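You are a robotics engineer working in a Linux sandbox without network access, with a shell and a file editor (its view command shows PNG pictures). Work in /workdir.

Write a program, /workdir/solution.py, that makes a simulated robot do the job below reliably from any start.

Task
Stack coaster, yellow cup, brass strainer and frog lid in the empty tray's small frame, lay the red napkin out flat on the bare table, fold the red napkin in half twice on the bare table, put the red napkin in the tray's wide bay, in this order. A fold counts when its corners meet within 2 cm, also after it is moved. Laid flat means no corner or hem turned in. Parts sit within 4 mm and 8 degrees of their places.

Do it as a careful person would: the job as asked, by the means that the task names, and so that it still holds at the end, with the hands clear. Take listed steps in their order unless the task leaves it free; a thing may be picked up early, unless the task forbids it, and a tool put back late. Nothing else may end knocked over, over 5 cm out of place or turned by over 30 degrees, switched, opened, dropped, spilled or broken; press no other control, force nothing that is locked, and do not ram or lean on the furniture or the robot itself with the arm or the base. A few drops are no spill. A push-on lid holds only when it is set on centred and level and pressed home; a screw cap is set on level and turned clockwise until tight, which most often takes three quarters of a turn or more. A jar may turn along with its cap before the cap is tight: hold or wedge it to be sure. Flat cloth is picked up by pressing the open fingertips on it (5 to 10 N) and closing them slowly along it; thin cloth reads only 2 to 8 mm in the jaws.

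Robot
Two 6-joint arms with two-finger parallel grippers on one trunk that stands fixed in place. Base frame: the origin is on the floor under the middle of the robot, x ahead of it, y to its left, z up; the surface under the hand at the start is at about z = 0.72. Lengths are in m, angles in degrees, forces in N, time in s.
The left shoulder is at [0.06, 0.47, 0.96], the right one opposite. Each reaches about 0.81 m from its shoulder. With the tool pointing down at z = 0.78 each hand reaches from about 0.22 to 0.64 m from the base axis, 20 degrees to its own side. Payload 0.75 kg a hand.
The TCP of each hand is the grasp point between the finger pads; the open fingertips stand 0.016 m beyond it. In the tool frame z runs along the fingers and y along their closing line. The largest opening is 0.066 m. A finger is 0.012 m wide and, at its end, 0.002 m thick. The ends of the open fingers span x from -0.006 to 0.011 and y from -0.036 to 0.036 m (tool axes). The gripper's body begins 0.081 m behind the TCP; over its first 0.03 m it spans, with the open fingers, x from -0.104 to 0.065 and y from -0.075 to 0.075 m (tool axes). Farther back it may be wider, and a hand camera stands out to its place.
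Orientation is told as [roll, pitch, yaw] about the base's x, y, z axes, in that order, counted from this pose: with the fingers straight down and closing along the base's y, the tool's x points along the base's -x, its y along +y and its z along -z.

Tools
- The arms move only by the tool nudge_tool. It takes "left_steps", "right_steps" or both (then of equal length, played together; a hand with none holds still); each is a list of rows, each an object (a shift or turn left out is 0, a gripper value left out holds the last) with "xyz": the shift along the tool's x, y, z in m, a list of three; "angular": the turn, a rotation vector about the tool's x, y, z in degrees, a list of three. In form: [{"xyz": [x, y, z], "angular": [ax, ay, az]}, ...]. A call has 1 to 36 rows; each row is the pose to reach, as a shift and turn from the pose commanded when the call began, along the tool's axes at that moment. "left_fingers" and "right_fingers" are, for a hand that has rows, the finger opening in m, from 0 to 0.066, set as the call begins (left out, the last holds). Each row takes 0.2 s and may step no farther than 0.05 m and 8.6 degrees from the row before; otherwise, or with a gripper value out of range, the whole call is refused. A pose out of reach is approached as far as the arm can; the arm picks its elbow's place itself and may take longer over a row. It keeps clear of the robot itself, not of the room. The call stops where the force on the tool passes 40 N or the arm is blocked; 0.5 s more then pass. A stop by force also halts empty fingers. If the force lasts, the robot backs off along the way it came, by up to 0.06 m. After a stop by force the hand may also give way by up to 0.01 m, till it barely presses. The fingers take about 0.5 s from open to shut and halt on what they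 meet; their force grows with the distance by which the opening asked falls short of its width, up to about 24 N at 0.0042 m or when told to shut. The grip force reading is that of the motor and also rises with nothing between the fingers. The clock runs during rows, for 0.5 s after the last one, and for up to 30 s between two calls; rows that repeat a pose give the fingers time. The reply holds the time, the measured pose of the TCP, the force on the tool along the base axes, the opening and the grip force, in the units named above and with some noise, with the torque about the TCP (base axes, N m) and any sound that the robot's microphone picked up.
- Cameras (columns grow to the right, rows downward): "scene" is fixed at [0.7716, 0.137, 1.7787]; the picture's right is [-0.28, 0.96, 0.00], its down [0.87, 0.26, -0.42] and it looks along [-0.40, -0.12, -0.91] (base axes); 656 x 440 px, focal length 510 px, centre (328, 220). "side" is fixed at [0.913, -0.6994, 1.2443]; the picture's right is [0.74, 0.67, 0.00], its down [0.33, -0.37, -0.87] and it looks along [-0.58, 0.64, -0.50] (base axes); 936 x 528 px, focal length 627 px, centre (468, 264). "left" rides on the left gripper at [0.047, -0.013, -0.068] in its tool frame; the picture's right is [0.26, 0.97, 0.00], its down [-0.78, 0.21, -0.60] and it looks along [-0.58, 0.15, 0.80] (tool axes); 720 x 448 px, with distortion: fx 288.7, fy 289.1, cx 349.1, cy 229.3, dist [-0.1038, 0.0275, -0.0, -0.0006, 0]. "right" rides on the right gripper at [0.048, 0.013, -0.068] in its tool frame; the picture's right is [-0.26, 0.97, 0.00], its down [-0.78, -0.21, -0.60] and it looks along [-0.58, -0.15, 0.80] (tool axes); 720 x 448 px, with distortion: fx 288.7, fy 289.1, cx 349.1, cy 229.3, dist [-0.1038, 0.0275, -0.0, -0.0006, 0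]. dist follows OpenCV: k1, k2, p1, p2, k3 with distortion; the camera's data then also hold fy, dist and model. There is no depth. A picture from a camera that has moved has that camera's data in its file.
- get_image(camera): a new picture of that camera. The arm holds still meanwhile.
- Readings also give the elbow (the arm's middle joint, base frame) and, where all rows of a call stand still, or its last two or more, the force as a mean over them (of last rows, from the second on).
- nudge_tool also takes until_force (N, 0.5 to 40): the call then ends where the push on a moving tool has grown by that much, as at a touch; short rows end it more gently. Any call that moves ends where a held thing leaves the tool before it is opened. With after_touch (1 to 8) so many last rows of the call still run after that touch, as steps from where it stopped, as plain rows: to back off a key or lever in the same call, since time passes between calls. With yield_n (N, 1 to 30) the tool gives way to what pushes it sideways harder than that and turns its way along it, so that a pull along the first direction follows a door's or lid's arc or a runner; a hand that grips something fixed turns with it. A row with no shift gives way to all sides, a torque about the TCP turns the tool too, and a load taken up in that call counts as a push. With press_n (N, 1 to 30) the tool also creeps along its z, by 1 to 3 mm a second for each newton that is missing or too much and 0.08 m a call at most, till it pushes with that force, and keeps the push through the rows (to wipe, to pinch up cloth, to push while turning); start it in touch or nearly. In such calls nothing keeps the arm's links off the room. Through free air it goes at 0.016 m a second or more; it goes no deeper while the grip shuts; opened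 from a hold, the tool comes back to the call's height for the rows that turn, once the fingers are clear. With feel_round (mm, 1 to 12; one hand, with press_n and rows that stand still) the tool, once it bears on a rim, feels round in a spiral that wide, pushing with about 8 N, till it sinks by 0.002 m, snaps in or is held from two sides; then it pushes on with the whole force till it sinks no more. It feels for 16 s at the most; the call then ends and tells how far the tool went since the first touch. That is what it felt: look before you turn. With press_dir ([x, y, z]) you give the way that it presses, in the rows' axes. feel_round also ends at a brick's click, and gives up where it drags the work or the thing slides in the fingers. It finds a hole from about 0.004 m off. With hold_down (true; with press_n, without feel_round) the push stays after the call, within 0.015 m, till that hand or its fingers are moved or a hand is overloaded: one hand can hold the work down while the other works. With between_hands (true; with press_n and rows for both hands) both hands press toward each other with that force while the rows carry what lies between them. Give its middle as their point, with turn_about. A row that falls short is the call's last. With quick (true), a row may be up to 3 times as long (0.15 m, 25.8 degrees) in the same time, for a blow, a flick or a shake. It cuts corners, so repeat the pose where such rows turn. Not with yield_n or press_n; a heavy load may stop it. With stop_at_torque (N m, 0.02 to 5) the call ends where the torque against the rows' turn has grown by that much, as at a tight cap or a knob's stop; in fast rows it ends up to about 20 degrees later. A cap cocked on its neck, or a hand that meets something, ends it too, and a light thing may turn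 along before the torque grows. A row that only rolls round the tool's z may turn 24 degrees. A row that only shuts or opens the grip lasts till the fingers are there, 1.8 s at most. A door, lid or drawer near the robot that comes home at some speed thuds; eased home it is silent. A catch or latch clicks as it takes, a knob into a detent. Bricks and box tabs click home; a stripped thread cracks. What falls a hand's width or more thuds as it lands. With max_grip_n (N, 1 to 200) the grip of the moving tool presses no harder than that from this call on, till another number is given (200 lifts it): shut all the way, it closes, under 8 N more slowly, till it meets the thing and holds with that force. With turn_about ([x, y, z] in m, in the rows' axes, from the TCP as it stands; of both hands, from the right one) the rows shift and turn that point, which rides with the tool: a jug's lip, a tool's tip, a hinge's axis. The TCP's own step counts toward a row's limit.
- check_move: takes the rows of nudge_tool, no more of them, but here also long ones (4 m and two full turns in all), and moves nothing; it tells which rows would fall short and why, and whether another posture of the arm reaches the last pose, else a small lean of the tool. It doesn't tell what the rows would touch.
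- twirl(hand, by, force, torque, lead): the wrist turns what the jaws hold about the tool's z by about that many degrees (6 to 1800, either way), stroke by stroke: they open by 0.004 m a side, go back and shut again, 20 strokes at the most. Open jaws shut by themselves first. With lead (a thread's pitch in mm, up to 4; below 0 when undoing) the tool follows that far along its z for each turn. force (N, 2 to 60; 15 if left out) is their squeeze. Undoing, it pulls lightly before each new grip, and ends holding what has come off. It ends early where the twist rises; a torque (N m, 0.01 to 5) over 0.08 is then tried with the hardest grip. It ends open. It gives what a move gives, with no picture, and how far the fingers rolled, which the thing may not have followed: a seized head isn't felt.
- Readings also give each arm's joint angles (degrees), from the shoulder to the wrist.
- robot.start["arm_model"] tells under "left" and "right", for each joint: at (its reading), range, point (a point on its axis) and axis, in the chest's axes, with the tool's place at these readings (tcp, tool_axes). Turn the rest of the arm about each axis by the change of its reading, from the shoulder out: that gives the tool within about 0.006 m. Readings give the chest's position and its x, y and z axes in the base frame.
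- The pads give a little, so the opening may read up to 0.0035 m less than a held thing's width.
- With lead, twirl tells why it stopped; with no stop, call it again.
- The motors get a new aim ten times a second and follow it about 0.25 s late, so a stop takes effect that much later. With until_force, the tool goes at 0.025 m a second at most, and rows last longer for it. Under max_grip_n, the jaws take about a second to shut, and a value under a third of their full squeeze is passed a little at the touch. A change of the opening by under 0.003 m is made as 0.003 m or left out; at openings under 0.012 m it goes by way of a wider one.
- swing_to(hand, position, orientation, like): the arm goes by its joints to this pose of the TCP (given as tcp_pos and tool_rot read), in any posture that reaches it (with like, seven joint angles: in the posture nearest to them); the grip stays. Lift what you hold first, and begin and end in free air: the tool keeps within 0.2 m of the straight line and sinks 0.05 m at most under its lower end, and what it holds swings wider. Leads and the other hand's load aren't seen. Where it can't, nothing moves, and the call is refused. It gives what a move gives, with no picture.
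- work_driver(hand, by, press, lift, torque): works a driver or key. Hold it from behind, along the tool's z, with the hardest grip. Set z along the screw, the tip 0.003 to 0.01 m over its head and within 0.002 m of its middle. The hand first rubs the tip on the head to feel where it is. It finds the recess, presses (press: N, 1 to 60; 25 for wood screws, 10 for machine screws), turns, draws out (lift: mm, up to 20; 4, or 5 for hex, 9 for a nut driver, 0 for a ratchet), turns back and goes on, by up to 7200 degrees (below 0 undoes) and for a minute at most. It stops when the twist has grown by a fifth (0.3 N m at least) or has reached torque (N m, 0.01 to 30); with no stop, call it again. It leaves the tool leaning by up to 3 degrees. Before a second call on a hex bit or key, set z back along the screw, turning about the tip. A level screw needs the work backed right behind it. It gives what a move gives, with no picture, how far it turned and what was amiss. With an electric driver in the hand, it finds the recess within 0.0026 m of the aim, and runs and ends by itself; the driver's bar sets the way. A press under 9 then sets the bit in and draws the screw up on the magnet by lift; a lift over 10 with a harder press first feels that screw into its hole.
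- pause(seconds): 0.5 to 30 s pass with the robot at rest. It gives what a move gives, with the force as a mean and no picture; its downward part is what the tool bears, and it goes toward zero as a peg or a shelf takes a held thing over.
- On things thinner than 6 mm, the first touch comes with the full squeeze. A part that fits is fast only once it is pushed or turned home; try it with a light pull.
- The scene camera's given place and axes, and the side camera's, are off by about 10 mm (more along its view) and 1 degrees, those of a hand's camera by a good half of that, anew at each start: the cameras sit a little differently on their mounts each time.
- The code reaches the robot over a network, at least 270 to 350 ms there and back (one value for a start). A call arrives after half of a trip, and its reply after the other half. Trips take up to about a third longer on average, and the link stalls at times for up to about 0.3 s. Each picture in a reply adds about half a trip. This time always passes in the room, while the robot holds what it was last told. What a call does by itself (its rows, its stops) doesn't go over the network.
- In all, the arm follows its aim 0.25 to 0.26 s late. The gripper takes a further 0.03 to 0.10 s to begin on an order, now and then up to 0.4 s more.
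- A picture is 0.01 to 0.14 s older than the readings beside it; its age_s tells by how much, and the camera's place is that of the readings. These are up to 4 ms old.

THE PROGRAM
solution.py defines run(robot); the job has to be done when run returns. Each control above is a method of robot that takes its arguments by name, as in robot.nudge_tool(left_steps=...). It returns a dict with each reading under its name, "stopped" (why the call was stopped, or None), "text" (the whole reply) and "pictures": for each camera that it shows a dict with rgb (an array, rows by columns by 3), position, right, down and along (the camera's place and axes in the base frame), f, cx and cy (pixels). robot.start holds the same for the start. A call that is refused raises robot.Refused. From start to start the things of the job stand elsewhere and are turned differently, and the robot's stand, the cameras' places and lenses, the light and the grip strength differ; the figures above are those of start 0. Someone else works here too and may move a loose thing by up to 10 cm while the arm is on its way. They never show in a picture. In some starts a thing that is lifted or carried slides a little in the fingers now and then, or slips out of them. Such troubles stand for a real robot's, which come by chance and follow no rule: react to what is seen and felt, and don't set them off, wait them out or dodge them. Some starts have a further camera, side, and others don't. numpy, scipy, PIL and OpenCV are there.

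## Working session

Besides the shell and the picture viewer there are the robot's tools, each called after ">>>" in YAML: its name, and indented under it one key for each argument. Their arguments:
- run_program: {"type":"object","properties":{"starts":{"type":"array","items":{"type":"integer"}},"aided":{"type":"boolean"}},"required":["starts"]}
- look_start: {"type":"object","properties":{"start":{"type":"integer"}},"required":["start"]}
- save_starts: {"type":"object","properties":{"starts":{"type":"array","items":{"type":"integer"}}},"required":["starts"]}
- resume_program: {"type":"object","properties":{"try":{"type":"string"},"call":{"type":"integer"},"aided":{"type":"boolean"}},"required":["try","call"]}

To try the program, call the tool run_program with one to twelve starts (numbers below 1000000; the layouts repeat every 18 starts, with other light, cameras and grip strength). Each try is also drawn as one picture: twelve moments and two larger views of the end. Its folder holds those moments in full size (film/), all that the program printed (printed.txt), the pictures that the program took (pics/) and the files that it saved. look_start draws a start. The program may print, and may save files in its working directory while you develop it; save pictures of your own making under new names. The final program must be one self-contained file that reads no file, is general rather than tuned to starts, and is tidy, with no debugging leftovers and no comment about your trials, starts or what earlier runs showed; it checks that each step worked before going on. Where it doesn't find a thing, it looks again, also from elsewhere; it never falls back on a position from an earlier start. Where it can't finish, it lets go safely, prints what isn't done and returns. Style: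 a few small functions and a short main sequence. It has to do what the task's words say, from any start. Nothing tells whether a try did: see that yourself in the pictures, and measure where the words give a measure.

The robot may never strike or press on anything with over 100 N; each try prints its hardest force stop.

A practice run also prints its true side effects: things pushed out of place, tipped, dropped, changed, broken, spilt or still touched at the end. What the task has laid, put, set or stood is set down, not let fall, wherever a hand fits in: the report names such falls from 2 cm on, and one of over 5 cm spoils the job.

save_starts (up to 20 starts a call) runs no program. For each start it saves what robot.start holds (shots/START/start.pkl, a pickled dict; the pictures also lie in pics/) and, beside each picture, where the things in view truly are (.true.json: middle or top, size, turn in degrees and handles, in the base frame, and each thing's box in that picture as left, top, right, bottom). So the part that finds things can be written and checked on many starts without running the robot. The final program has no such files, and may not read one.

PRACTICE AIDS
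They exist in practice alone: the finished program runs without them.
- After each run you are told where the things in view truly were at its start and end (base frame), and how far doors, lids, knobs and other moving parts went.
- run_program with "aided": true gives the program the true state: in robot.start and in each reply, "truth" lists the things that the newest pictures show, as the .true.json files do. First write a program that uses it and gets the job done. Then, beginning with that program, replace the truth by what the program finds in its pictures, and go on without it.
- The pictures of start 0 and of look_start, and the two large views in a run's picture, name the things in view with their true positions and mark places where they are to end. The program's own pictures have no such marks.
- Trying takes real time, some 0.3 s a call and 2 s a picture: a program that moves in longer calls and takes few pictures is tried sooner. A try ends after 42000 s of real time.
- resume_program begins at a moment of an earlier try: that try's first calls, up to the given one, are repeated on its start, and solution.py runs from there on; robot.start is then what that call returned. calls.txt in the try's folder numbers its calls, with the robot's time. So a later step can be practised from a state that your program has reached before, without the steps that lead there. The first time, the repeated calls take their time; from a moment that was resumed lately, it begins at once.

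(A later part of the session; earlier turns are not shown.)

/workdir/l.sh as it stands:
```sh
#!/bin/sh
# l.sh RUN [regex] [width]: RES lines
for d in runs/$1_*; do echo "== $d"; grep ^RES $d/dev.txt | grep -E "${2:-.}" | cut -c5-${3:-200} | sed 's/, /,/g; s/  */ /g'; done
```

>>> run_program:
  starts: [174,175,176,177,178,179,180,181,182,183,184,185]
  aided: true

```text
start 174: the program ran to its end; ended at 579 s after 308 calls; force stops 0; side effects: none; picture: runs/216_start174/film.png
truly, at the start (base frame, m): wooden coaster middle [0.642, 0.348, 0.728], turned 148.0 degrees; yellow guest cup middle [0.649, 0.216, 0.745], turned 34.0 degrees; brass strainer middle [0.412, 0.226, 0.736], turned 47.0 degrees; frog lid middle [0.557, 0.168, 0.737], turned 86.0 degrees; red napkin middle [0.606, -0.19, 0.738], its own corners [[0.508, -0.15, 0.749], [0.556, -0.28, 0.748], [0.706, -0.231, 0.725], [0.646, -0.093, 0.73]], 32% lying open; bare table top [0.593, 0.14, 0.72], turned -90.0 degrees; tray's wide bay top [0.485, 0.464, 0.726], turned -90.0 degrees; guest tray middle [0.485, 0.42, 0.728], turned -90.0 degrees; bamboo dish middle [0.609, -0.19, 0.731], turned -68.0 degrees; spare wooden slat middle [0.792, 0.485, 0.886], turned -90.0 degrees
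truly, at the end (base frame, m): wooden coaster middle [0.486, 0.326, 0.734], turned -90.0 degrees; yellow guest cup middle [0.486, 0.326, 0.765], turned 6.0 degrees; brass strainer middle [0.486, 0.327, 0.784], turned 64.0 degrees; frog lid middle [0.486, 0.327, 0.811], turned 56.0 degrees; red napkin middle [0.443, 0.079, 0.722], its own corners [[0.604, 0.165, 0.724], [0.359, 0.24, 0.721], [0.334, -0.015, 0.662], [0.51, -0.076, 0.723]], 75% lying open; bare table top [0.593, 0.14, 0.72], turned -90.0 degrees; tray's wide bay top [0.485, 0.462, 0.726], turned -90.0 degrees

start 175: the program ran to its end; ended at 603 s after 310 calls; force stops 0; side effects: none; picture: runs/216_start175/film.png
truly, at the start (base frame, m): wooden coaster middle [0.427, 0.164, 0.728], turned 154.0 degrees; yellow guest cup middle [0.625, 0.213, 0.745], turned 80.0 degrees; brass strainer middle [0.518, 0.205, 0.736], turned 169.0 degrees; frog lid middle [0.614, 0.354, 0.737], turned -107.0 degrees; red napkin middle [0.493, -0.187, 0.738], its own corners [[0.414, -0.117, 0.749], [0.416, -0.255, 0.748], [0.574, -0.259, 0.725], [0.563, -0.108, 0.73]], 31% lying open; bare table top [0.493, 0.14, 0.72], turned -90.0 degrees; tray's wide bay top [0.385, 0.464, 0.726], turned -90.0 degrees; guest tray middle [0.385, 0.42, 0.728], turned -90.0 degrees; spare wooden slat middle [0.691, 0.485, 0.886], turned -90.0 degrees; white tea cup middle [0.702, 0.558, 0.872], turned 145.0 degrees; purple-banded tea cup middle [0.665, 0.635, 0.876], turned 171.0 degrees; bamboo dish middle [0.496, -0.188, 0.731], turned -87.0 degrees; wide white-rimmed tea cup middle [0.76, 0.582, 0.838], turned -176.0 degrees; frog tomato figurine middle [0.775, 0.596, 0.873], turned -143.0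 degrees; rose-glazed tea cup middle [0.73, 0.636, 0.837], turned -135.0 degrees; white-rimmed tasting cup middle [0.795, 0.253, 0.754], turned -160.0 degrees
truly, at the end (base frame, m): wooden coaster middle [0.386, 0.326, 0.734], turned -90.0 degrees; yellow guest cup middle [0.385, 0.326, 0.765], turned 42.0 degrees; brass strainer middle [0.386, 0.325, 0.784], turned 175.0 degrees; frog lid middle [0.385, 0.325, 0.811], turned -58.0 degrees; red napkin middle [0.391, 0.448, 0.732], its own corners [[0.454, 0.531, 0.728], [0.455, 0.525, 0.727], [0.422, 0.524, 0.735], [0.436, 0.511, 0.73]], 27% lying open; bare table top [0.493, 0.14, 0.72], turned -90.0 degrees; tray's wide bay top [0.385, 0.464, 0.726], turned -90.0 degrees; guest tray middle [0.385, 0.42, 0.728], turned -90.0 degrees; bamboo dish middle [0.496, -0.188, 0.731], turned -87.0 degrees
truly, parts that move: tea scale tare button slides from 0 (shut) to 2 (open) mm: -0 at the start, -0 to -0 on the way, -0 at the end

start 176: the program ran to its end; ended at 606 s after 307 calls; force stops 0; side effects: none; picture: runs/216_start176/film.png
truly, at the start (base frame, m): wooden coaster middle [0.545, 0.385, 0.728], turned -138.0 degrees; yellow guest cup middle [0.568, 0.152, 0.745], turned 175.0 degrees; brass strainer middle [0.452, 0.167, 0.736], turned -127.0 degrees; frog lid middle [0.362, 0.115, 0.737], turned -78.0 degrees; red napkin middle [0.384, -0.202, 0.738], its own corners [[0.315, -0.122, 0.749], [0.299, -0.259, 0.748], [0.456, -0.283, 0.725], [0.464, -0.133, 0.73]], 31% lying open; bare table top [0.493, 0.14, 0.72], turned -90.0 degrees; tray's wide bay top [0.385, 0.464, 0.726], turned -90.0 degrees; guest tray middle [0.385, 0.42, 0.728], turned -90.0 degrees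; bamboo dish middle [0.387, -0.203, 0.731], turned -94.0 degrees; spare wooden slat middle [0.691, 0.485, 0.886], turned -90.0 degrees
truly, at the end (base frame, m): wooden coaster middle [0.385, 0.324, 0.734], turned -90.0 degrees; yellow guest cup middle [0.385, 0.324, 0.765], turned 141.0 degrees; brass strainer middle [0.384, 0.324, 0.784], turned -114.0 degrees; frog lid middle [0.385, 0.323, 0.811], turned -40.0 degrees; red napkin middle [0.334, 0.054, 0.728], its own corners [[0.336, -0.034, 0.721], [0.376, -0.033, 0.721], [0.468, 0.076, 0.727], [0.268, 0.222, 0.724]], 54% lying open; bare table top [0.493, 0.14, 0.72], turned -90.0 degrees; tray's wide bay top [0.385, 0.464, 0.726], turned -90.0 degrees; bamboo dish middle [0.387, -0.203, 0.731], turned -94.0 degrees; guest tray middle [0.385, 0.42, 0.728], turned -90.0 degrees
truly, parts that move: tea scale tare button slides from 0 (shut) to 2 (open) mm: -0 at the start, -0 to -0 on the way, -0 at the end

start 177: the program ran to its end; ended at 704 s after 353 calls; force stops 0; side effects: none; picture: runs/216_start177/film.png
truly, at the start (base frame, m): wooden coaster middle [0.642, 0.342, 0.728], turned 5.0 degrees; yellow guest cup middle [0.613, 0.081, 0.745], turned -7.0 degrees; brass strainer middle [0.472, 0.174, 0.736], turned 147.0 degrees; frog lid middle [0.515, 0.046, 0.737], turned 133.0 degrees; red napkin middle [0.484, -0.222, 0.738], its own corners [[0.42, -0.137, 0.749], [0.394, -0.273, 0.748], [0.549, -0.308, 0.725], [0.568, -0.159, 0.73]], 31% lying open; bare table top [0.543, 0.09, 0.72], turned -90.0 degrees; tray's wide bay top [0.435, 0.414, 0.726], turned -90.0 degrees; bamboo dish middle [0.486, -0.223, 0.731], turned -99.0 degrees; guest tray middle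 [0.435, 0.37, 0.728], turned -90.0 degrees
truly, at the end (base frame, m): wooden coaster middle [0.436, 0.277, 0.734], turned 90.0 degrees; yellow guest cup middle [0.436, 0.277, 0.765], turned -38.0 degrees; brass strainer middle [0.436, 0.276, 0.784], turned 156.0 degrees; frog lid middle [0.435, 0.277, 0.811], turned 166.0 degrees; red napkin middle [0.446, 0.371, 0.741], its own corners [[0.379, 0.261, 0.734], [0.449, 0.406, 0.727], [0.522, 0.444, 0.727], [0.454, 0.355, 0.727]], 26% lying open; bare table top [0.543, 0.09, 0.72], turned -90.0 degrees; tray's wide bay top [0.435, 0.414, 0.726], turned -90.0 degrees; guest tray middle [0.435, 0.37, 0.728], turned -90.0 degrees; bamboo dish middle [0.486, -0.223, 0.731], turned -99.0 degrees
truly, parts that move: tea scale tare button slides from 0 (shut) to 2 (open) mm: -0 at the start, -0 to -0 on the way, -0 at the end

start 178: the program ran to its end; ended at 596 s after 331 calls; force stops 0; side effects: none; picture: runs/216_start178/film.png
truly, at the start (base frame, m): wooden coaster middle [0.504, 0.226, 0.728], turned 80.0 degrees; yellow guest cup middle [0.518, -0.031, 0.745], turned -127.0 degrees; brass strainer middle [0.461, 0.059, 0.736], turned -8.0 degrees; frog lid middle [0.292, 0.017, 0.737], turned 68.0 degrees; red napkin middle [0.444, -0.344, 0.738], its own corners [[0.369, -0.27, 0.749], [0.364, -0.408, 0.748], [0.522, -0.419, 0.725], [0.518, -0.268, 0.73]], 31% lying open; bare table top [0.443, -0.01, 0.72], turned -90.0 degrees; tray's wide bay top [0.335, 0.314, 0.726], turned -90.0 degrees; bamboo dish middle [0.447, -0.345, 0.731], turned -90.0 degrees; box lid middle [0.57, -0.58, 0.806], turned -85.0 degrees; guest tray middle [0.335, 0.27, 0.728], turned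 -90.0 degrees; gift box middle [0.57, -0.58, 0.768], turned -85.0 degrees; tea serving jug middle [0.763, -0.319, 0.764], turned -130.0 degrees; black tasting cup middle [0.774, -0.18, 0.756], turned 125.0 degrees; spare wooden slat middle [0.641, 0.335, 0.886], turned -90.0 degrees; slop bowl middle [0.78, -0.5, 0.755], turned -90.0 degrees; moss-glazed tasting cup middle [0.749, -0.081, 0.754], turned 150.0 degrees
truly, at the end (base frame, m): wooden coaster middle [0.334, 0.171, 0.734], turned 90.0 degrees; yellow guest cup middle [0.335, 0.171, 0.765], turned -155.0 degrees; brass strainer middle [0.336, 0.172, 0.784], turned -6.0 degrees; frog lid middle [0.336, 0.172, 0.811], turned 45.0 degrees; red napkin middle [0.388, -0.047, 0.726], its own corners [[0.418, 0.105, 0.726], [0.416, 0.085, 0.721], [0.449, -0.167, 0.721], [0.455, -0.088, 0.735]], 44% lying open; bare table top [0.443, -0.01, 0.72], turned -90.0 degrees; tray's wide bay top [0.335, 0.309, 0.726], turned -90.0 degrees; guest tray middle [0.335, 0.265, 0.728], turned -90.0 degrees; bamboo dish middle [0.447, -0.345, 0.731], turned -90.0 degrees
truly, parts that move: tea scale tare button slides from 0 (shut) to 2 (open) mm: -0 at the start, -0 to -0 on the way, -0 at the end

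start 179: the program ran to its end; ended at 599 s after 308 calls; force stops 0; side effects: none; picture: runs/216_start179/film.png
truly, at the start (base frame, m): wooden coaster middle [0.534, 0.303, 0.728], turned 107.0 degrees; yellow guest cup middle [0.534, 0.176, 0.745], turned 163.0 degrees; brass strainer middle [0.458, 0.067, 0.736], turned 55.0 degrees; frog lid middle [0.287, 0.162, 0.737], turned -83.0 degrees; red napkin middle [0.323, -0.311, 0.738], its own corners [[0.264, -0.223, 0.749], [0.231, -0.357, 0.748], [0.383, -0.4, 0.725], [0.41, -0.252, 0.73]], 31% lying open; bare table top [0.443, 0.09, 0.72], turned -90.0 degrees; tray's wide bay top [0.335, 0.414, 0.726], turned -90.0 degrees; guest tray middle [0.335, 0.37, 0.728], turned -90.0 degrees; spare wooden slat middle [0.642, 0.435, 0.886], turned -90.0 degrees; bamboo dish middle [0.325, -0.312, 0.731], turned -102.0 degrees; white tea cup middle [0.652, 0.508, 0.872], turned 145.0 degrees; purple-banded tea cup middle [0.615, 0.585, 0.876], turned 171.0 degrees
truly, at the end (base frame, m): wooden coaster middle [0.334, 0.276, 0.734], turned 90.0 degrees; yellow guest cup middle [0.335, 0.276, 0.765], turned 160.0 degrees; brass strainer middle [0.336, 0.277, 0.784], turned 66.0 degrees; frog lid middle [0.335, 0.278, 0.811], turned -37.0 degrees; red napkin middle [0.453, 0.001, 0.726], its own corners [[0.524, 0.091, 0.724], [0.355, -0.066, 0.721], [0.536, 0.064, 0.728], [0.529, 0.071, 0.721]], 32% lying open; bare table top [0.443, 0.09, 0.72], turned -90.0 degrees; tray's wide bay top [0.335, 0.414, 0.726], turned -90.0 degrees; bamboo dish middle [0.326, -0.312, 0.731], turned -102.0 degrees; guest tray middle [0.335, 0.37, 0.728], turned -90.0 degrees
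truly, parts that move: tea scale tare button slides from 0 (shut) to 2 (open) mm: -0 at the start, -0 to -0 on the way, -0 at the end

start 180: the program ran to its end; ended at 660 s after 351 calls; force stops 0; side effects: none; picture: runs/216_start180/film.png
truly, at the start (base frame, m): wooden coaster middle [0.597, 0.286, 0.728], turned 164.0 degrees; yellow guest cup middle [0.587, 0.156, 0.745], turned 103.0 degrees; brass strainer middle [0.428, 0.124, 0.736], turned 94.0 degrees; frog lid middle [0.366, 0.035, 0.737], turned -45.0 degrees; red napkin middle [0.399, -0.296, 0.738], its own corners [[0.318, -0.227, 0.749], [0.323, -0.365, 0.748], [0.481, -0.365, 0.725], [0.466, -0.215, 0.73]], 31% lying open; bare table top [0.493, 0.04, 0.72], turned -90.0 degrees; tray's wide bay top [0.385, 0.364, 0.726], turned -90.0 degrees; guest tray middle [0.385, 0.32, 0.728], turned -90.0 degrees; bamboo dish middle [0.402, -0.296, 0.731], turned -86.0 degrees; spare wooden slat middle [0.691, 0.385, 0.886], turned -90.0 degrees; white tea cup middle [0.702, 0.458, 0.872], turned 145.0 degrees
truly, at the end (base frame, m): wooden coaster middle [0.386, 0.224, 0.734], turned -90.0 degrees; yellow guest cup middle [0.385, 0.225, 0.765], turned 67.0 degrees; brass strainer middle [0.385, 0.226, 0.784], turned 97.0 degrees; frog lid middle [0.385, 0.226, 0.811], turned 0.0 degrees; red napkin middle [0.436, -0.036, 0.725], its own corners [[0.558, -0.098, 0.724], [0.547, -0.099, 0.721], [0.472, 0.039, 0.723], [0.481, 0.033, 0.721]], 35% lying open; bare table top [0.493, 0.04, 0.72], turned -90.0 degrees; tray's wide bay top [0.385, 0.364, 0.726], turned -90.0 degrees; guest tray middle [0.385, 0.32, 0.728], turned -90.0 degrees; bamboo dish middle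 [0.402, -0.296, 0.731], turned -86.0 degrees
truly, parts that move: tea scale tare button slides from 0 (shut) to 2 (open) mm: -0 at the start, -0 to -0 on the way, -0 at the end

start 181: the program ran to its end; ended at 705 s after 361 calls; force stops 0; side effects: none; picture: runs/216_start181/film.png
truly, at the start (base frame, m): wooden coaster middle [0.575, 0.3, 0.728], turned -81.0 degrees; yellow guest cup middle [0.564, 0.193, 0.745], turned -87.0 degrees; brass strainer middle [0.48, 0.098, 0.736], turned -136.0 degrees; frog lid middle [0.374, 0.106, 0.737], turned -177.0 degrees; red napkin middle [0.407, -0.265, 0.738], its own corners [[0.317, -0.209, 0.749], [0.343, -0.345, 0.748], [0.499, -0.321, 0.725], [0.462, -0.175, 0.73]], 31% lying open; bare table top [0.493, 0.04, 0.72], turned -90.0 degrees; tray's wide bay top [0.385, 0.364, 0.726], turned -90.0 degrees; guest tray middle [0.385, 0.32, 0.728], turned -90.0 degrees; bamboo dish middle [0.41, -0.265, 0.731], turned -77.0 degrees; spare wooden slat middle [0.691, 0.385, 0.886], turned -90.0 degrees; white tea cup middle [0.702, 0.458, 0.872], turned 145.0 degrees; purple-banded tea cup middle [0.665, 0.535, 0.876], turned 171.0 degrees
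truly, at the end (base frame, m): wooden coaster middle [0.386, 0.222, 0.734], turned 89.0 degrees; yellow guest cup middle [0.387, 0.221, 0.765], turned -93.0 degrees; brass strainer middle [0.387, 0.22, 0.784], turned -133.0 degrees; frog lid middle [0.386, 0.22, 0.811], turned -135.0 degrees; red napkin middle [0.391, 0.366, 0.733], its own corners [[0.46, 0.429, 0.727], [0.455, 0.422, 0.727], [0.458, 0.421, 0.731], [0.459, 0.428, 0.729]], 25% lying open; bare table top [0.493, 0.04, 0.72], turned -90.0 degrees; tray's wide bay top [0.386, 0.361, 0.726], turned -90.0 degrees; guest tray middle [0.386, 0.317, 0.728], turned -90.0 degrees; bamboo dish middle [0.41, -0.265, 0.731], turned -77.0 degrees
truly, parts that move: tea scale tare button slides from 0 (shut) to 2 (open) mm: -0 at the start, -0 to -0 on the way, -0 at the end

start 182: the program ran to its end; ended at 652 s after 358 calls; force stops 0; side effects: none; picture: runs/216_start182/film.png
truly, at the start (base frame, m): wooden coaster middle [0.743, 0.305, 0.728], turned 52.0 degrees; yellow guest cup middle [0.667, 0.168, 0.745], turned 4.0 degrees; brass strainer middle [0.491, 0.064, 0.736], turned -88.0 degrees; frog lid middle [0.484, 0.175, 0.737], turned -159.0 degrees; red napkin middle [0.527, -0.272, 0.738], its own corners [[0.443, -0.208, 0.749], [0.455, -0.345, 0.748], [0.613, -0.337, 0.725], [0.591, -0.188, 0.73]], 31% lying open; bare table top [0.593, 0.09, 0.72], turned -90.0 degrees; tray's wide bay top [0.485, 0.414, 0.726], turned -90.0 degrees; bamboo dish middle [0.53, -0.273, 0.731], turned -83.0 degrees; guest tray middle [0.485, 0.37, 0.728], turned -90.0 degrees
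truly, at the end (base frame, m): wooden coaster middle [0.486, 0.275, 0.734], turned 90.0 degrees; yellow guest cup middle [0.485, 0.275, 0.765], turned -34.0 degrees; brass strainer middle [0.484, 0.275, 0.784], turned -68.0 degrees; frog lid middle [0.484, 0.275, 0.811], turned 162.0 degrees; red napkin middle [0.481, 0.02, 0.724], its own corners [[0.596, 0.171, 0.726], [0.355, 0.147, 0.721], [0.352, -0.118, 0.726], [0.617, -0.102, 0.721]], 89% lying open; bare table top [0.593, 0.09, 0.72], turned -90.0 degrees; tray's wide bay top [0.485, 0.414, 0.726], turned -90.0 degrees; guest tray middle [0.485, 0.37, 0.728], turned -90.0 degrees
truly, parts that move: tea scale tare button slides from 0 (shut) to 2 (open) mm: -0 at the start, -0 to -0 on the way, -0 at the end

start 183: the program ran to its end; ended at 565 s after 279 calls; force stops 1, the hardest at 43 N; side effects: none; picture: runs/216_start183/film.png
truly, at the start (base frame, m): wooden coaster middle [0.629, 0.334, 0.728], turned -34.0 degrees; yellow guest cup middle [0.627, 0.224, 0.745], turned -83.0 degrees; brass strainer middle [0.566, 0.04, 0.736], turned 46.0 degrees; frog lid middle [0.452, 0.105, 0.737], turned -124.0 degrees; red napkin middle [0.468, -0.21, 0.738], its own corners [[0.384, -0.147, 0.749], [0.396, -0.284, 0.748], [0.555, -0.275, 0.725], [0.531, -0.126, 0.73]], 31% lying open; bare table top [0.543, 0.09, 0.72], turned -90.0 degrees; tray's wide bay top [0.435, 0.414, 0.726], turned -90.0 degrees; guest tray middle [0.435, 0.37, 0.728], turned -90.0 degrees; bamboo dish middle [0.471, -0.211, 0.731], turned -82.0 degrees
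truly, at the end (base frame, m): wooden coaster middle [0.434, 0.274, 0.734], turned 90.0 degrees; yellow guest cup middle [0.433, 0.274, 0.765], turned -117.0 degrees; brass strainer middle [0.434, 0.274, 0.784], turned 96.0 degrees; frog lid middle [0.433, 0.275, 0.811], turned -88.0 degrees; red napkin middle [0.438, -0.033, 0.73], its own corners [[0.379, 0.036, 0.747], [0.315, -0.056, 0.722], [0.393, -0.098, 0.732], [0.579, 0.028, 0.725]], 46% lying open; bare table top [0.543, 0.09, 0.72], turned -90.0 degrees; tray's wide bay top [0.435, 0.414, 0.726], turned -90.0 degrees; bamboo dish middle [0.471, -0.211, 0.731], turned -82.0 degrees; guest tray middle [0.435, 0.37, 0.728], turned -90.0 degrees; moss-glazed tasting cup middle [0.849, 0.019, 0.754], turned 150.0 degrees

start 184: the program ran to its end; ended at 832 s after 453 calls; force stops 0; side effects: none; picture: runs/216_start184/film.png
truly, at the start (base frame, m): wooden coaster middle [0.579, 0.25, 0.728], turned 118.0 degrees; yellow guest cup middle [0.596, 0.135, 0.745], turned -98.0 degrees; brass strainer middle [0.511, 0.093, 0.736], turned 33.0 degrees; frog lid middle [0.367, -0.012, 0.737], turned 26.0 degrees; red napkin middle [0.424, -0.329, 0.738], its own corners [[0.364, -0.242, 0.749], [0.333, -0.376, 0.748], [0.486, -0.417, 0.725], [0.511, -0.268, 0.73]], 31% lying open; bare table top [0.493, 0.04, 0.72], turned -90.0 degrees; tray's wide bay top [0.385, 0.364, 0.726], turned -90.0 degrees; guest tray middle [0.385, 0.32, 0.728], turned -90.0 degrees; bamboo dish middle [0.427, -0.33, 0.731], turned -101.0 degrees; spare wooden slat middle [0.692, 0.385, 0.886], turned -90.0 degrees; white tea cup middle [0.702, 0.458, 0.872], turned 145.0 degrees
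truly, at the end (base frame, m): wooden coaster middle [0.386, 0.224, 0.734], turned -90.0 degrees; red napkin middle [0.39, 0.272, 0.759], its own corners [[0.398, 0.331, 0.733], [0.363, 0.167, 0.721], [0.32, 0.335, 0.727], [0.419, 0.416, 0.727]], 33% lying open; bare table top [0.493, 0.04, 0.72], turned -90.0 degrees; tray's wide bay top [0.386, 0.362, 0.726], turned -90.0 degrees; guest tray middle [0.386, 0.318, 0.728], turned -90.0 degrees; bamboo dish middle [0.427, -0.33, 0.731], turned -101.0 degrees
truly, parts that move: tea scale tare button slides from 0 (shut) to 2 (open) mm: -0 at the start, -0 to -0 on the way, -0 at the end

start 185: the program ran to its end; ended at 971 s after 501 calls; force stops 0; side effects: none; picture: runs/216_start185/film.png
truly, at the start (base frame, m): wooden coaster middle [0.535, 0.364, 0.728], turned 7.0 degrees; yellow guest cup middle [0.655, 0.22, 0.745], turned 102.0 degrees; brass strainer middle [0.438, 0.171, 0.736], turned 28.0 degrees; frog lid middle [0.332, 0.219, 0.737], turned -62.0 degrees; red napkin middle [0.416, -0.261, 0.738], its own corners [[0.35, -0.178, 0.749], [0.328, -0.314, 0.748], [0.483, -0.345, 0.725], [0.498, -0.195, 0.73]], 31% lying open; bare table top [0.493, 0.14, 0.72], turned -90.0 degrees; tray's wide bay top [0.385, 0.464, 0.726], turned -90.0 degrees; guest tray middle [0.385, 0.42, 0.728], turned -90.0 degrees; spare wooden slat middle [0.691, 0.485, 0.886], turned -90.0 degrees; bamboo dish middle [0.419, -0.262, 0.731], turned -97.0 degrees; purple-banded tea cup middle [0.665, 0.635, 0.876], turned 171.0 degrees; frog tomato figurine middle [0.775, 0.596, 0.873], turned -143.0 degrees; rose-glazed tea cup middle [0.73, 0.636, 0.837], turned -135.0 degrees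; wood-grain tea cup middle [0.711, 0.714, 0.87], turned 170.0 degrees
truly, at the end (base frame, m): wooden coaster middle [0.385, 0.325, 0.734], turned 90.0 degrees; yellow guest cup middle [0.384, 0.325, 0.765], turned 51.0 degrees; brass strainer middle [0.383, 0.325, 0.784], turned 48.0 degrees; frog lid middle [0.383, 0.325, 0.811], turned -23.0 degrees; red napkin middle [0.379, 0.479, 0.737], its own corners [[0.424, 0.538, 0.737], [0.439, 0.531, 0.728], [0.441, 0.553, 0.732], [0.425, 0.54, 0.727]], 24% lying open; bare table top [0.493, 0.14, 0.72], turned -90.0 degrees; tray's wide bay top [0.385, 0.464, 0.726], turned -90.0 degrees; bamboo dish middle [0.419, -0.262, 0.731], turned -97.0 degrees; guest tray middle [0.385, 0.42, 0.728], turned -90.0 degrees
truly, parts that move: tea scale tare button slides from 0 (shut) to 2 (open) mm: -0 at the start, -0 to -0 on the way, -0 at the end
```

```bash
cd /workdir; ./l.sh 216 '^RES +(P |sweep|spread|release|laid|F1|pinch |hang|F2|STOW|Trouble|Error|taken)' 175 | sed "s/P {'lay': 8,'pics': 0,'tilt': 6,//"
```

```text
== runs/216_start174
'cl': 35,'back': 25}
 sweep True [('l',0.003,'hd40 t35>40',[-3,1,-1],[[16,1,-18]]),('r',0.0019,'hd-259 t35>101',[5,-1,-3],[[16,-2,-19]])]
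 spread [257. 260. 257. 270.] [380. 358.] [1,24,29,3] (0.86,0.749) 0.121 [0.0019,0.0019]
 release hd-45 t13>141 [13] [21,5,-16] [249. 252. 254. 271.] [379. 346.]
Trouble the napkin does not lie flat
== runs/216_start175
'cl': 10,'back': 45}
 sweep True [('l',0.0016,'hd23 t10>23',[1,-2,-1],[[16,-1,-4]]),('r',0.0016,'hd-261 t30>99',[3,-1,-1],[[16,-1,-16]])]
 spread [264. 257. 262. 270.] [382. 363.] [2,20,25,1] (0.86,0.745) 0.121 [0.0014,0.0016]
 release hd-45 t35>134 [8] [10,2,-14] [256. 249. 262. 270.] [383. 349.]
laid [1,2,3,0] [269,262,266,270] [368,387] [20,10,1,2] (0.9,0.74)
pinch [1.8,1.8] hand [0,0] moved [18,-16,8,-12] now [-112,121,-118,128]
 hang T-B [[29,16],[29,10]] y [10,26,-11,-1] x [-18,11,-7,22] z [29,27,33,34] [244]
F1 True T-B left [3,14,0] right [6,14,5]
 taken True [0.002,0.002] [[-7,4,-27],[-15,0,-36]] [29,22,99,36]
F2 True 3D 20 xy 19 [[5,-6,1],[7,7,1],[-11,-1,5],[1,-2,8]]
 taken True [0.0025,0.002] [[-24,9,-12],[-26,-2,-26],[-7,-1,-15],[4,-1,-32]] [35,27,99,32]
STOW 3D 33 xy 33 [[13,2,7],[12,8,8],[-6,-12,10],[-20,1,15]] box [-64,-91] [85,67] (0.27,0.75)
== runs/216_start176
'cl': 35,'back': 25}
 sweep True [('l',0.0036,'hd-2 t35>-2',[-2,-3,-1],[[6,2,-21]]),('r',0.002,'hd-268 t25>92',[1,3,-2],[[7,1,-17]])]
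 spread [250. 49. 204. 115.] [201. 247.] [5,28,1,1] (0.33,0.755) 0.121 [0.0023,0.0]
 release hd-45 t15>132 [7] [7,2,-23] [243. 38. 204. 115.] [205. 234.]
 sweep True [('l',0.002,'hd-87 t20>-87',[-1,3,-1],[[12,0,-20]]),('r',0.0035,'hd-2 t20>-2',[1,1,-2],[[31,13,-21],[-18,19,8]])]
 spread [259. 69. 216. 251.] [216. 283.] [29,13,1,3] (0.51,0.778) 0.121 [0.0019,0.0031]
 release hd-46 t14>133 [12] [13,0,-21] [250. 71. 216. 241.] [204. 285.]
 sweep True [('l',0.0024,'hd-52 t5>-52',[-1,1,0],[[20,0,-14]]),('r',0.0021,'hd40 t10>40',[-5,3,-2],[[16,-1,-10]])]
 spread [264. 219. 268. 260.] [361. 354.] [18,5,13,3] (0.84,0.749) 0.121 [0.0025,0.002]
 spread [264. 222. 269. 259.] [365. 352.] [19,4,13,3] (0.83,0.75) 0.121 [0.0026,0.002]
 release hd-45 t15>136 [5] [20,-1,-15] [258. 222. 269. 254.] [357. 352.]
 sweep True [('l',0.0019,'hd-104 t35>-104',[2,2,-1],[[21,5,-12]]),('r',0.0032,'hd-29 t10>-29',[5,2,0],[[37,8,-9]])]
 spread [ 41. 143. 237. 262.] [173. 271.] [1,2,7,19] (0.49,0.765) 0.121 [0.0018,0.0023]
 release hd-46 t15>127 [10] [22,4,-14] [ 40. 145. 230. 256.] [175. 264.]
Trouble the napkin does not lie flat
== runs/216_start177
'cl': 10,'back': 0}
 sweep True [('l',0.0065,'hd30 t10>30',[-2,2,-1],[[18,-2,-3]]),('r',0.0018,'hd-252 t25>108',[1,1,-2],[[20,-3,-8]])]
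 spread [267. 260. 263. 262.] [383. 361.] [2,5,17,10] (0.87,0.744) 0.121 [0.0018,0.0018]
 release hd-45 t11>-47 [12] [17,1,5] [268. 260. 264. 262.] [384. 361.]
laid [1,2,3,0] [276,249,267,263] [360,386] [1,3,9,2] (0.9,0.735)
pinch [2.2,1.7] hand [2,0] moved [20,-22,8,-13] now [-119,114,-121,125]
 hang T-B [[18,38],[33,24]] y [11,49,-15,9] x [-4,14,-16,17] z [31,77,30,31] [231]
F1 True T-B left [-32,20,6] right [4,36,7]
 taken True [0.0018,0.0017] [[-3,17,-4],[-15,0,-23]] [27,19,97,30]
F2 False 3D 142 xy 142 [[30,19,10],[-5,54,1],[-60,-77,6],[35,3,2]]
 taken True [0.0016,0.0019] [[-29,26,-33],[7,51,-56],[55,-22,50],[-25,0,-30]] [36,28,100,32]
 taken True [0.0016,0.0025] [[-66,5,-5],[-28,34,-28],[28,-51,60],[-43,7,-12]] [38,28,68,30]
STOW 3D 232 xy 232 [[-2,40,7],[-72,-105,14],[3,-12,7],[71,78,7]] box [-98,-153] [87,30] (0.26,0.775)
Trouble the napkin has come unfolded
== runs/216_start178
'cl': 10,'back': 45}
 sweep True [('l',0.0018,'hd19 t10>19',[0,0,-1],[[18,1,-3]]),('r',0.0018,'hd-260 t15>100',[1,0,-1],[[14,-1,-19]])]
 spread [269. 260. 262. 273.] [385. 367.] [5,10,26,2] (0.87,0.746) 0.121 [0.0018,0.0017]
 release hd-45 t25>138 [16] [19,0,-2] [265. 255. 261. 274.] [384. 361.]
laid [1,2,3,0] [277,248,267,273] [367,386] [1,16,2,6] (0.89,0.738)
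pinch [2.2,1.7] hand [1,0] moved [18,-15,16,-14] now [-119,124,-110,126]
 hang T-B [[6,24],[6,25]] y [17,41,-20,5] x [-2,4,-6,0] z [34,37,36,25] [237]
F1 True T-B left [10,18,4] right [15,21,1]
 taken True [0.002,0.0018] [[-12,4,-6],[-1,2,-23]] [30,17,100,16]
F2 False 3D 273 xy 273 [[-19,101,1],[-17,121,6],[20,-72,15],[14,-151,1]]
Trouble F2
== runs/216_start179
'cl': 10,'back': 45}
 sweep True [('l',0.0019,'hd11 t10>11',[1,-1,0],[[9,-1,0]]),('r',0.0024,'hd-267 t20>93',[1,0,-2],[[18,-3,-24]])]
 spread [260. 255. 250. 273.] [380. 354.] [3,12,29,3] (0.83,0.749) 0.121 [0.0019,0.0024]
 release hd-45 t33>137 [15] [11,3,-4] [255. 250. 250. 275.] [381. 346.]
 sweep True [('l',0.0017,'hd-52 t10>-52',[3,2,-1],[[9,2,-2]]),('r',0.0039,'hd47 t10>47',[-11,6,0],[[14,-3,-10]])]
 spread [261. 259. 270. 275.] [388. 365.] [3,6,13,3] (0.92,0.742) 0.121 [0.0015,0.0015]
 release hd-46 t35>134 [5] [10,2,-4] [259. 254. 269. 275.] [388. 358.]
laid [1,2,3,0] [257,265,270,275] [364,390] [1,6,3,3] (0.92,0.735)
pinch [7.3,2.0] hand [2,1] moved [14,-11,10,-14] now [-107,124,-120,126]
 hang T-B [[191,116],[4,12]] y [-214,-98,-32,-20] x [-194,-3,56,60] z [1,3,44,45] [244]
F1 False T-B left [197,109,3] right [-2,2,5]
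 taken True [0.002,0.002] [[-15,5,-12],[-21,-3,-17]] [29,20,94,25]
F2 False 3D 230 xy 230 [[-131,-106,1],[38,51,4],[43,31,1],[50,24,8]]
Trouble F2
== runs/216_start180
'cl': 35,'back': 25}
 sweep True [('l',0.0016,'hd15 t30>15',[-1,-2,1],[[18,-5,-12]]),('r',0.0016,'hd-268 t10>92',[1,-1,-1],[[10,-1,-2]])]
 spread [260. 266. 263. 274.] [385. 367.] [6,22,12,4] (0.9,0.742) 0.121 [0.0016,0.0016]
 release hd-44 t14>138 [15] [19,6,-15] [253. 259. 263. 274.] [385. 357.]
laid [1,2,3,0] [268,267,270,273] [374,388] [10,1,4,7] (0.95,0.732)
pinch [1.9,1.9] hand [0,1] moved [13,-14,13,-11] now [-117,123,-120,126]
 hang T-B [[23,8],[22,6]] y [16,24,-8,-2] x [-11,12,-16,6] z [30,30,31,28] [248]
F1 True T-B left [8,5,4] right [8,9,4]
 taken True [0.0019,0.0019] [[-15,5,-28],[-11,3,-34]] [29,21,108,32]
F2 True 3D 26 xy 25 [[7,-9,1],[13,-3,7],[-11,6,1],[-8,5,5]]
 taken True [0.0024,0.0084] [[-80,4,12],[-87,2,6],[-24,5,-33],[-6,1,-38]] [39,31,98,34]
 taken False [0.0,0.0016] [[-38,5,59],[-48,5,57],[48,53,-46],[56,57,-55]] False
 taken False [0.0659,0.0] [[-21,-103,141],[-31,-106,139],[22,19,73],[30,28,66]] False
STOW 3D 161 xy 161 [[32,-68,1],[44,-67,4],[-34,64,1],[-43,70,3]] box [-40,-491] [173,-311] (0.35,0.746)
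Trouble cannot pick up the folded napkin
== runs/216_start181
'cl': 10,'back': 45}
 sweep True [('l',0.0022,'hd-15 t10>-15',[0,-1,-1],[[18,-8,-3]]),('r',0.0016,'hd-235 t10>125',[0,0,-1],[[6,1,0]])]
 spread [269. 256. 267. 273.] [386. 367.] [5,2,11,4] (0.91,0.741) 0.121 [0.0022,0.0016]
 release hd-45 t35>136 [6] [19,-6,1] [268. 253. 266. 273.] [386. 363.]
laid [1,2,3,0] [266,263,263,273] [368,385] [1,5,4,5] (0.92,0.735)
pinch [1.6,1.9] hand [1,3] moved [12,-13,9,-10] now [-120,120,-125,119]
 hang T-B [[15,7],[23,11]] y [1,8,-14,-3] x [4,19,-10,13] z [31,31,30,31] [261]
F1 True T-B left [7,9,3] right [9,12,3]
 taken True [0.0019,0.0019] [[-11,3,-23],[-12,2,-29]] [28,21,106,31]
F2 True 3D 15 xy 15 [[-3,-9,1],[4,-1,1],[2,6,1],[-3,3,11]]
 taken True [0.0027,0.0027] [[-28,1,-13],[-35,2,-20],[-33,3,-27],[-29,-3,-26]] [39,33,93,37]
STOW 3D 9 xy 8 [[-3,-3,7],[2,4,7],[1,3,9],[0,-4,11]] box [-79,-78] [74,88] (0.25,0.757)
== runs/216_start182
'cl': 10,'back': 0}
 sweep True [('l',0.0018,'hd7 t10>7',[2,0,-1],[[20,0,-3]]),('r',0.002,'hd-267 t30>93',[3,-1,-2],[[20,4,-17]])]
 spread [263. 259. 262. 272.] [384. 363.] [6,9,27,1] (0.87,0.747) 0.121 [0.0018,0.002]
 release hd-45 t11>-48 [12] [20,0,-1] [264. 259. 262. 272.] [384. 363.]
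laid [1,2,3,0] [269,254,265,272] [362,387] [1,12,1,5] (0.89,0.737)
pinch [2.2,1.8] hand [2,4] moved [21,-30,11,-10] now [-113,104,-122,122]
pinch [6.2,0.0] hand [2,4] moved [9,0,-12,-7] now [-106,130,-145,124]
pinch [2.0,0.0] hand [2,2] moved [24,-13,-8,-3] now [-99,117,-138,131]
F1 False T-B left [241,24,5] right [265,16,-5]
Trouble F1
== runs/216_start183
'cl': 35,'back': 25}
 sweep True [('l',0.002,'hd17 t35>17',[-1,0,-2],[[16,-1,-17]]),('r',0.0017,'hd-259 t35>101',[-6,2,-1],[[19,2,-7]])]
 spread [247. 66. 206. 252.] [198. 266.] [3,22,0,5] (0.55,0.756) 0.121 [0.002,0.0]
 release hd-45 t15>133 [7] [17,0,-18] [242. 59. 207. 252.] [199. 261.]
 sweep True [('l',0.0027,'hd-68 t20>-68',[5,3,-2],[[2,-2,-23]]),('r',0.0024,'hd-20 t25>-20',[-3,5,-2],[[20,5,-15]])]
 spread [251. 64. 239. 251.] [257. 290.] [31,24,3,5] (0.61,0.757) 0.121 [0.0027,0.0024]
 release hd-46 t12>132 [10] [6,0,-23] [240. 64. 239. 236.] [243. 290.]
 sweep True [('l',0.002,'hd-32 t15>-32',[3,2,-2],[[18,2,-31]]),('r',0.0017,'hd18 t10>18',[-2,4,-2],[[8,2,-10]])]
 spread [259. 70. 235. 243.] [275. 283.] [35,13,4,5] (0.6,0.755) 0.121 [0.002,0.0014]
 release hd-45 t15>137 [5] [19,2,-32] [247. 71. 235. 230.] [260. 284.]
Trouble the napkin does not lie flat
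== runs/216_start184
'cl': 10,'back': 0}
 sweep True [('l',0.0018,'hd15 t10>15',[-1,-1,-1],[[19,-1,-4]]),('r',0.0018,'hd-258 t20>102',[0,-1,-2],[[17,4,-14]])]
 spread [269. 259. 258. 273.] [382. 366.] [4,19,22,1] (0.87,0.743) 0.121 [0.0016,0.0018]
 release hd-45 t11>-49 [12] [14,0,-9] [269. 260. 259. 273.] [383. 366.]
 sweep False [('l',0.0021,'hd-105 t30>-105',[0,-1,0],[[8,2,-15]]),('r',0.0,'hd11 t25>11',[-1,1,-2],[[-23,30,3]])]
laid [1,2,3,0] [234,262,267,268] [353,376] [10,9,1,11] (0.91,0.739)
pinch [0.0,1.8] hand [2,0] moved [-16,7,19,-17] now [-121,135,-114,117]
pinch [2.1,1.8] hand [2,1] moved [12,-17,16,2] now [-104,115,-107,133]
pinch [1.8,1.8] hand [4,1] moved [25,-19,15,-2] now [-86,107,-112,131]
 hang T-B [[26,38],[17,15]] y [4,42,-8,7] x [-11,15,-19,-2] z [57,50,44,17] [234]
F1 True T-B left [26,34,8] right [43,24,1]
 taken True [0.0019,0.0016] [[-11,5,-32],[21,3,-43]] [27,21,120,30]
F2 True 3D 102 xy 102 [[-12,2,0],[25,31,11],[11,28,7],[-23,-60,7]]
 taken True [0.0016,0.0018] [[9,17,5],[-25,25,-30],[-11,0,-20],[12,-6,26]] [37,26,103,34]
 taken True [0.0014,0.0018] [[-8,15,5],[-45,22,-27],[-14,1,-25],[18,0,0]] [36,27,111,39]
STOW 3D 255 xy 255 [[-12,-145,1],[23,19,13],[44,104,7],[-55,23,7]] box [-66,-204] [45,54] (0.33,0.83)
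Trouble the napkin has come unfolded
== runs/216_start185
'cl': 10,'back': 0}
 sweep True [('l',0.0022,'hd-16 t10>-16',[0,-1,0],[[1,-1,2]]),('r',0.0015,'hd-254 t10>106',[0,1,-2],[[3,2,-10]])]
 spread [237. 241. 269. 249.] [377. 325.] [6,8,21,15] (0.81,0.751) 0.121 [0.0021,0.0015]
 spread [247. 245. 271. 220.] [363. 332.] [1,6,18,13] (0.8,0.748) 0.121 [0.0022,0.0015]
 release hd-45 t10>-46 [8] [2,-1,2] [247. 245. 270. 220.] [363. 331.]
 sweep True [('l',0.0024,'hd-50 t10>-50',[1,0,0],[[9,-1,-1]]),('r',0.0016,'hd53 t10>53',[2,-3,-2],[[13,4,-11]])]
 spread [218. 241. 272. 177.] [312. 326.] [10,8,19,13] (0.76,0.746) 0.121 [0.0024,0.0016]
 spread [217. 241. 272. 174.] [308. 326.] [11,8,19,13] (0.76,0.746) 0.121 [0.0024,0.0015]
 release hd-46 t10>-48 [9] [8,-1,0] [216. 241. 272. 175.] [309. 326.]
 sweep True [('l',0.0022,'hd-51 t10>-51',[-1,-2,0],[[5,-1,1]]),('r',0.0019,'hd50 t10>50',[1,-2,-2],[[17,4,-11]])]
 spread [222. 245. 267. 183.] [316. 329.] [7,6,19,12] (0.77,0.745) 0.121 [0.0022,0.0019]
 spread [222. 246. 266. 184.] [316. 330.] [7,7,17,12] (0.77,0.745) 0.121 [0.0022,0.0019]
 release hd-46 t11>-47 [9] [6,-1,2] [222. 246. 266. 184.] [316. 330.]
 sweep True [('l',0.0018,'hd50 t10>-130',[3,-4,2],[[24,6,-8]]),('r',0.0015,'hd-187 t20>-7',[1,-2,-2],[[3,-4,-15]])]
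 spread [243. 235. 258. 257.] [370. 331.] [1,8,25,24] (0.81,0.755) 0.121 [0.0019,0.0012]
 release hd-45 t10>-49 [14] [20,2,-15] [243. 236. 258. 257.] [371. 331.]
 sweep True [('l',0.0016,'hd55 t15>-125',[1,0,1],[[11,2,-16]]),('r',0.0013,'hd-197 t20>-17',[-1,1,-2],[[-2,-3,-2]])]
 spread [242. 263. 250. 249.] [367. 343.] [11,9,9,29] (0.88,0.751) 0.121 [0.0016,0.0013]
 release hd-44 t11>-49 [13] [10,-1,-17] [242. 263. 250. 249.] [367. 343.]
laid [3,0,1,2] [265,256,250,263] [354,376] [14,1,9,9] (0.92,0.735)
pinch [1.8,1.6] hand [0,1] moved [21,-22,3,-16] now [-108,114,-125,106]
 hang T-B [[35,25],[22,11]] y [-4,21,-20,-9] x [-19,16,-16,6] z [42,45,46,49] [232]
F1 True T-B left [24,19,5] right [6,14,6]
 taken True [0.0019,0.0019] [[-5,4,-21],[-7,0,-39]] [29,24,85,33]
F2 True 3D 33 xy 32 [[-18,-5,1],[13,6,7],[1,-3,5],[4,3,12]]
 taken True [0.0024,0.0021] [[1,1,-16],[-27,4,-18],[-14,2,-9],[-6,0,-26]] [35,27,107,32]
 taken True [0.0021,0.0022] [[-1,2,-26],[-25,1,-32],[-12,3,-20],[1,-3,-37]] [37,30,108,39]
STOW 3D 23 xy 22 [[-7,0,7],[9,12,12],[7,-10,8],[-8,-2,17]] box [-81,-47] [73,89] (0.24,0.767)
```

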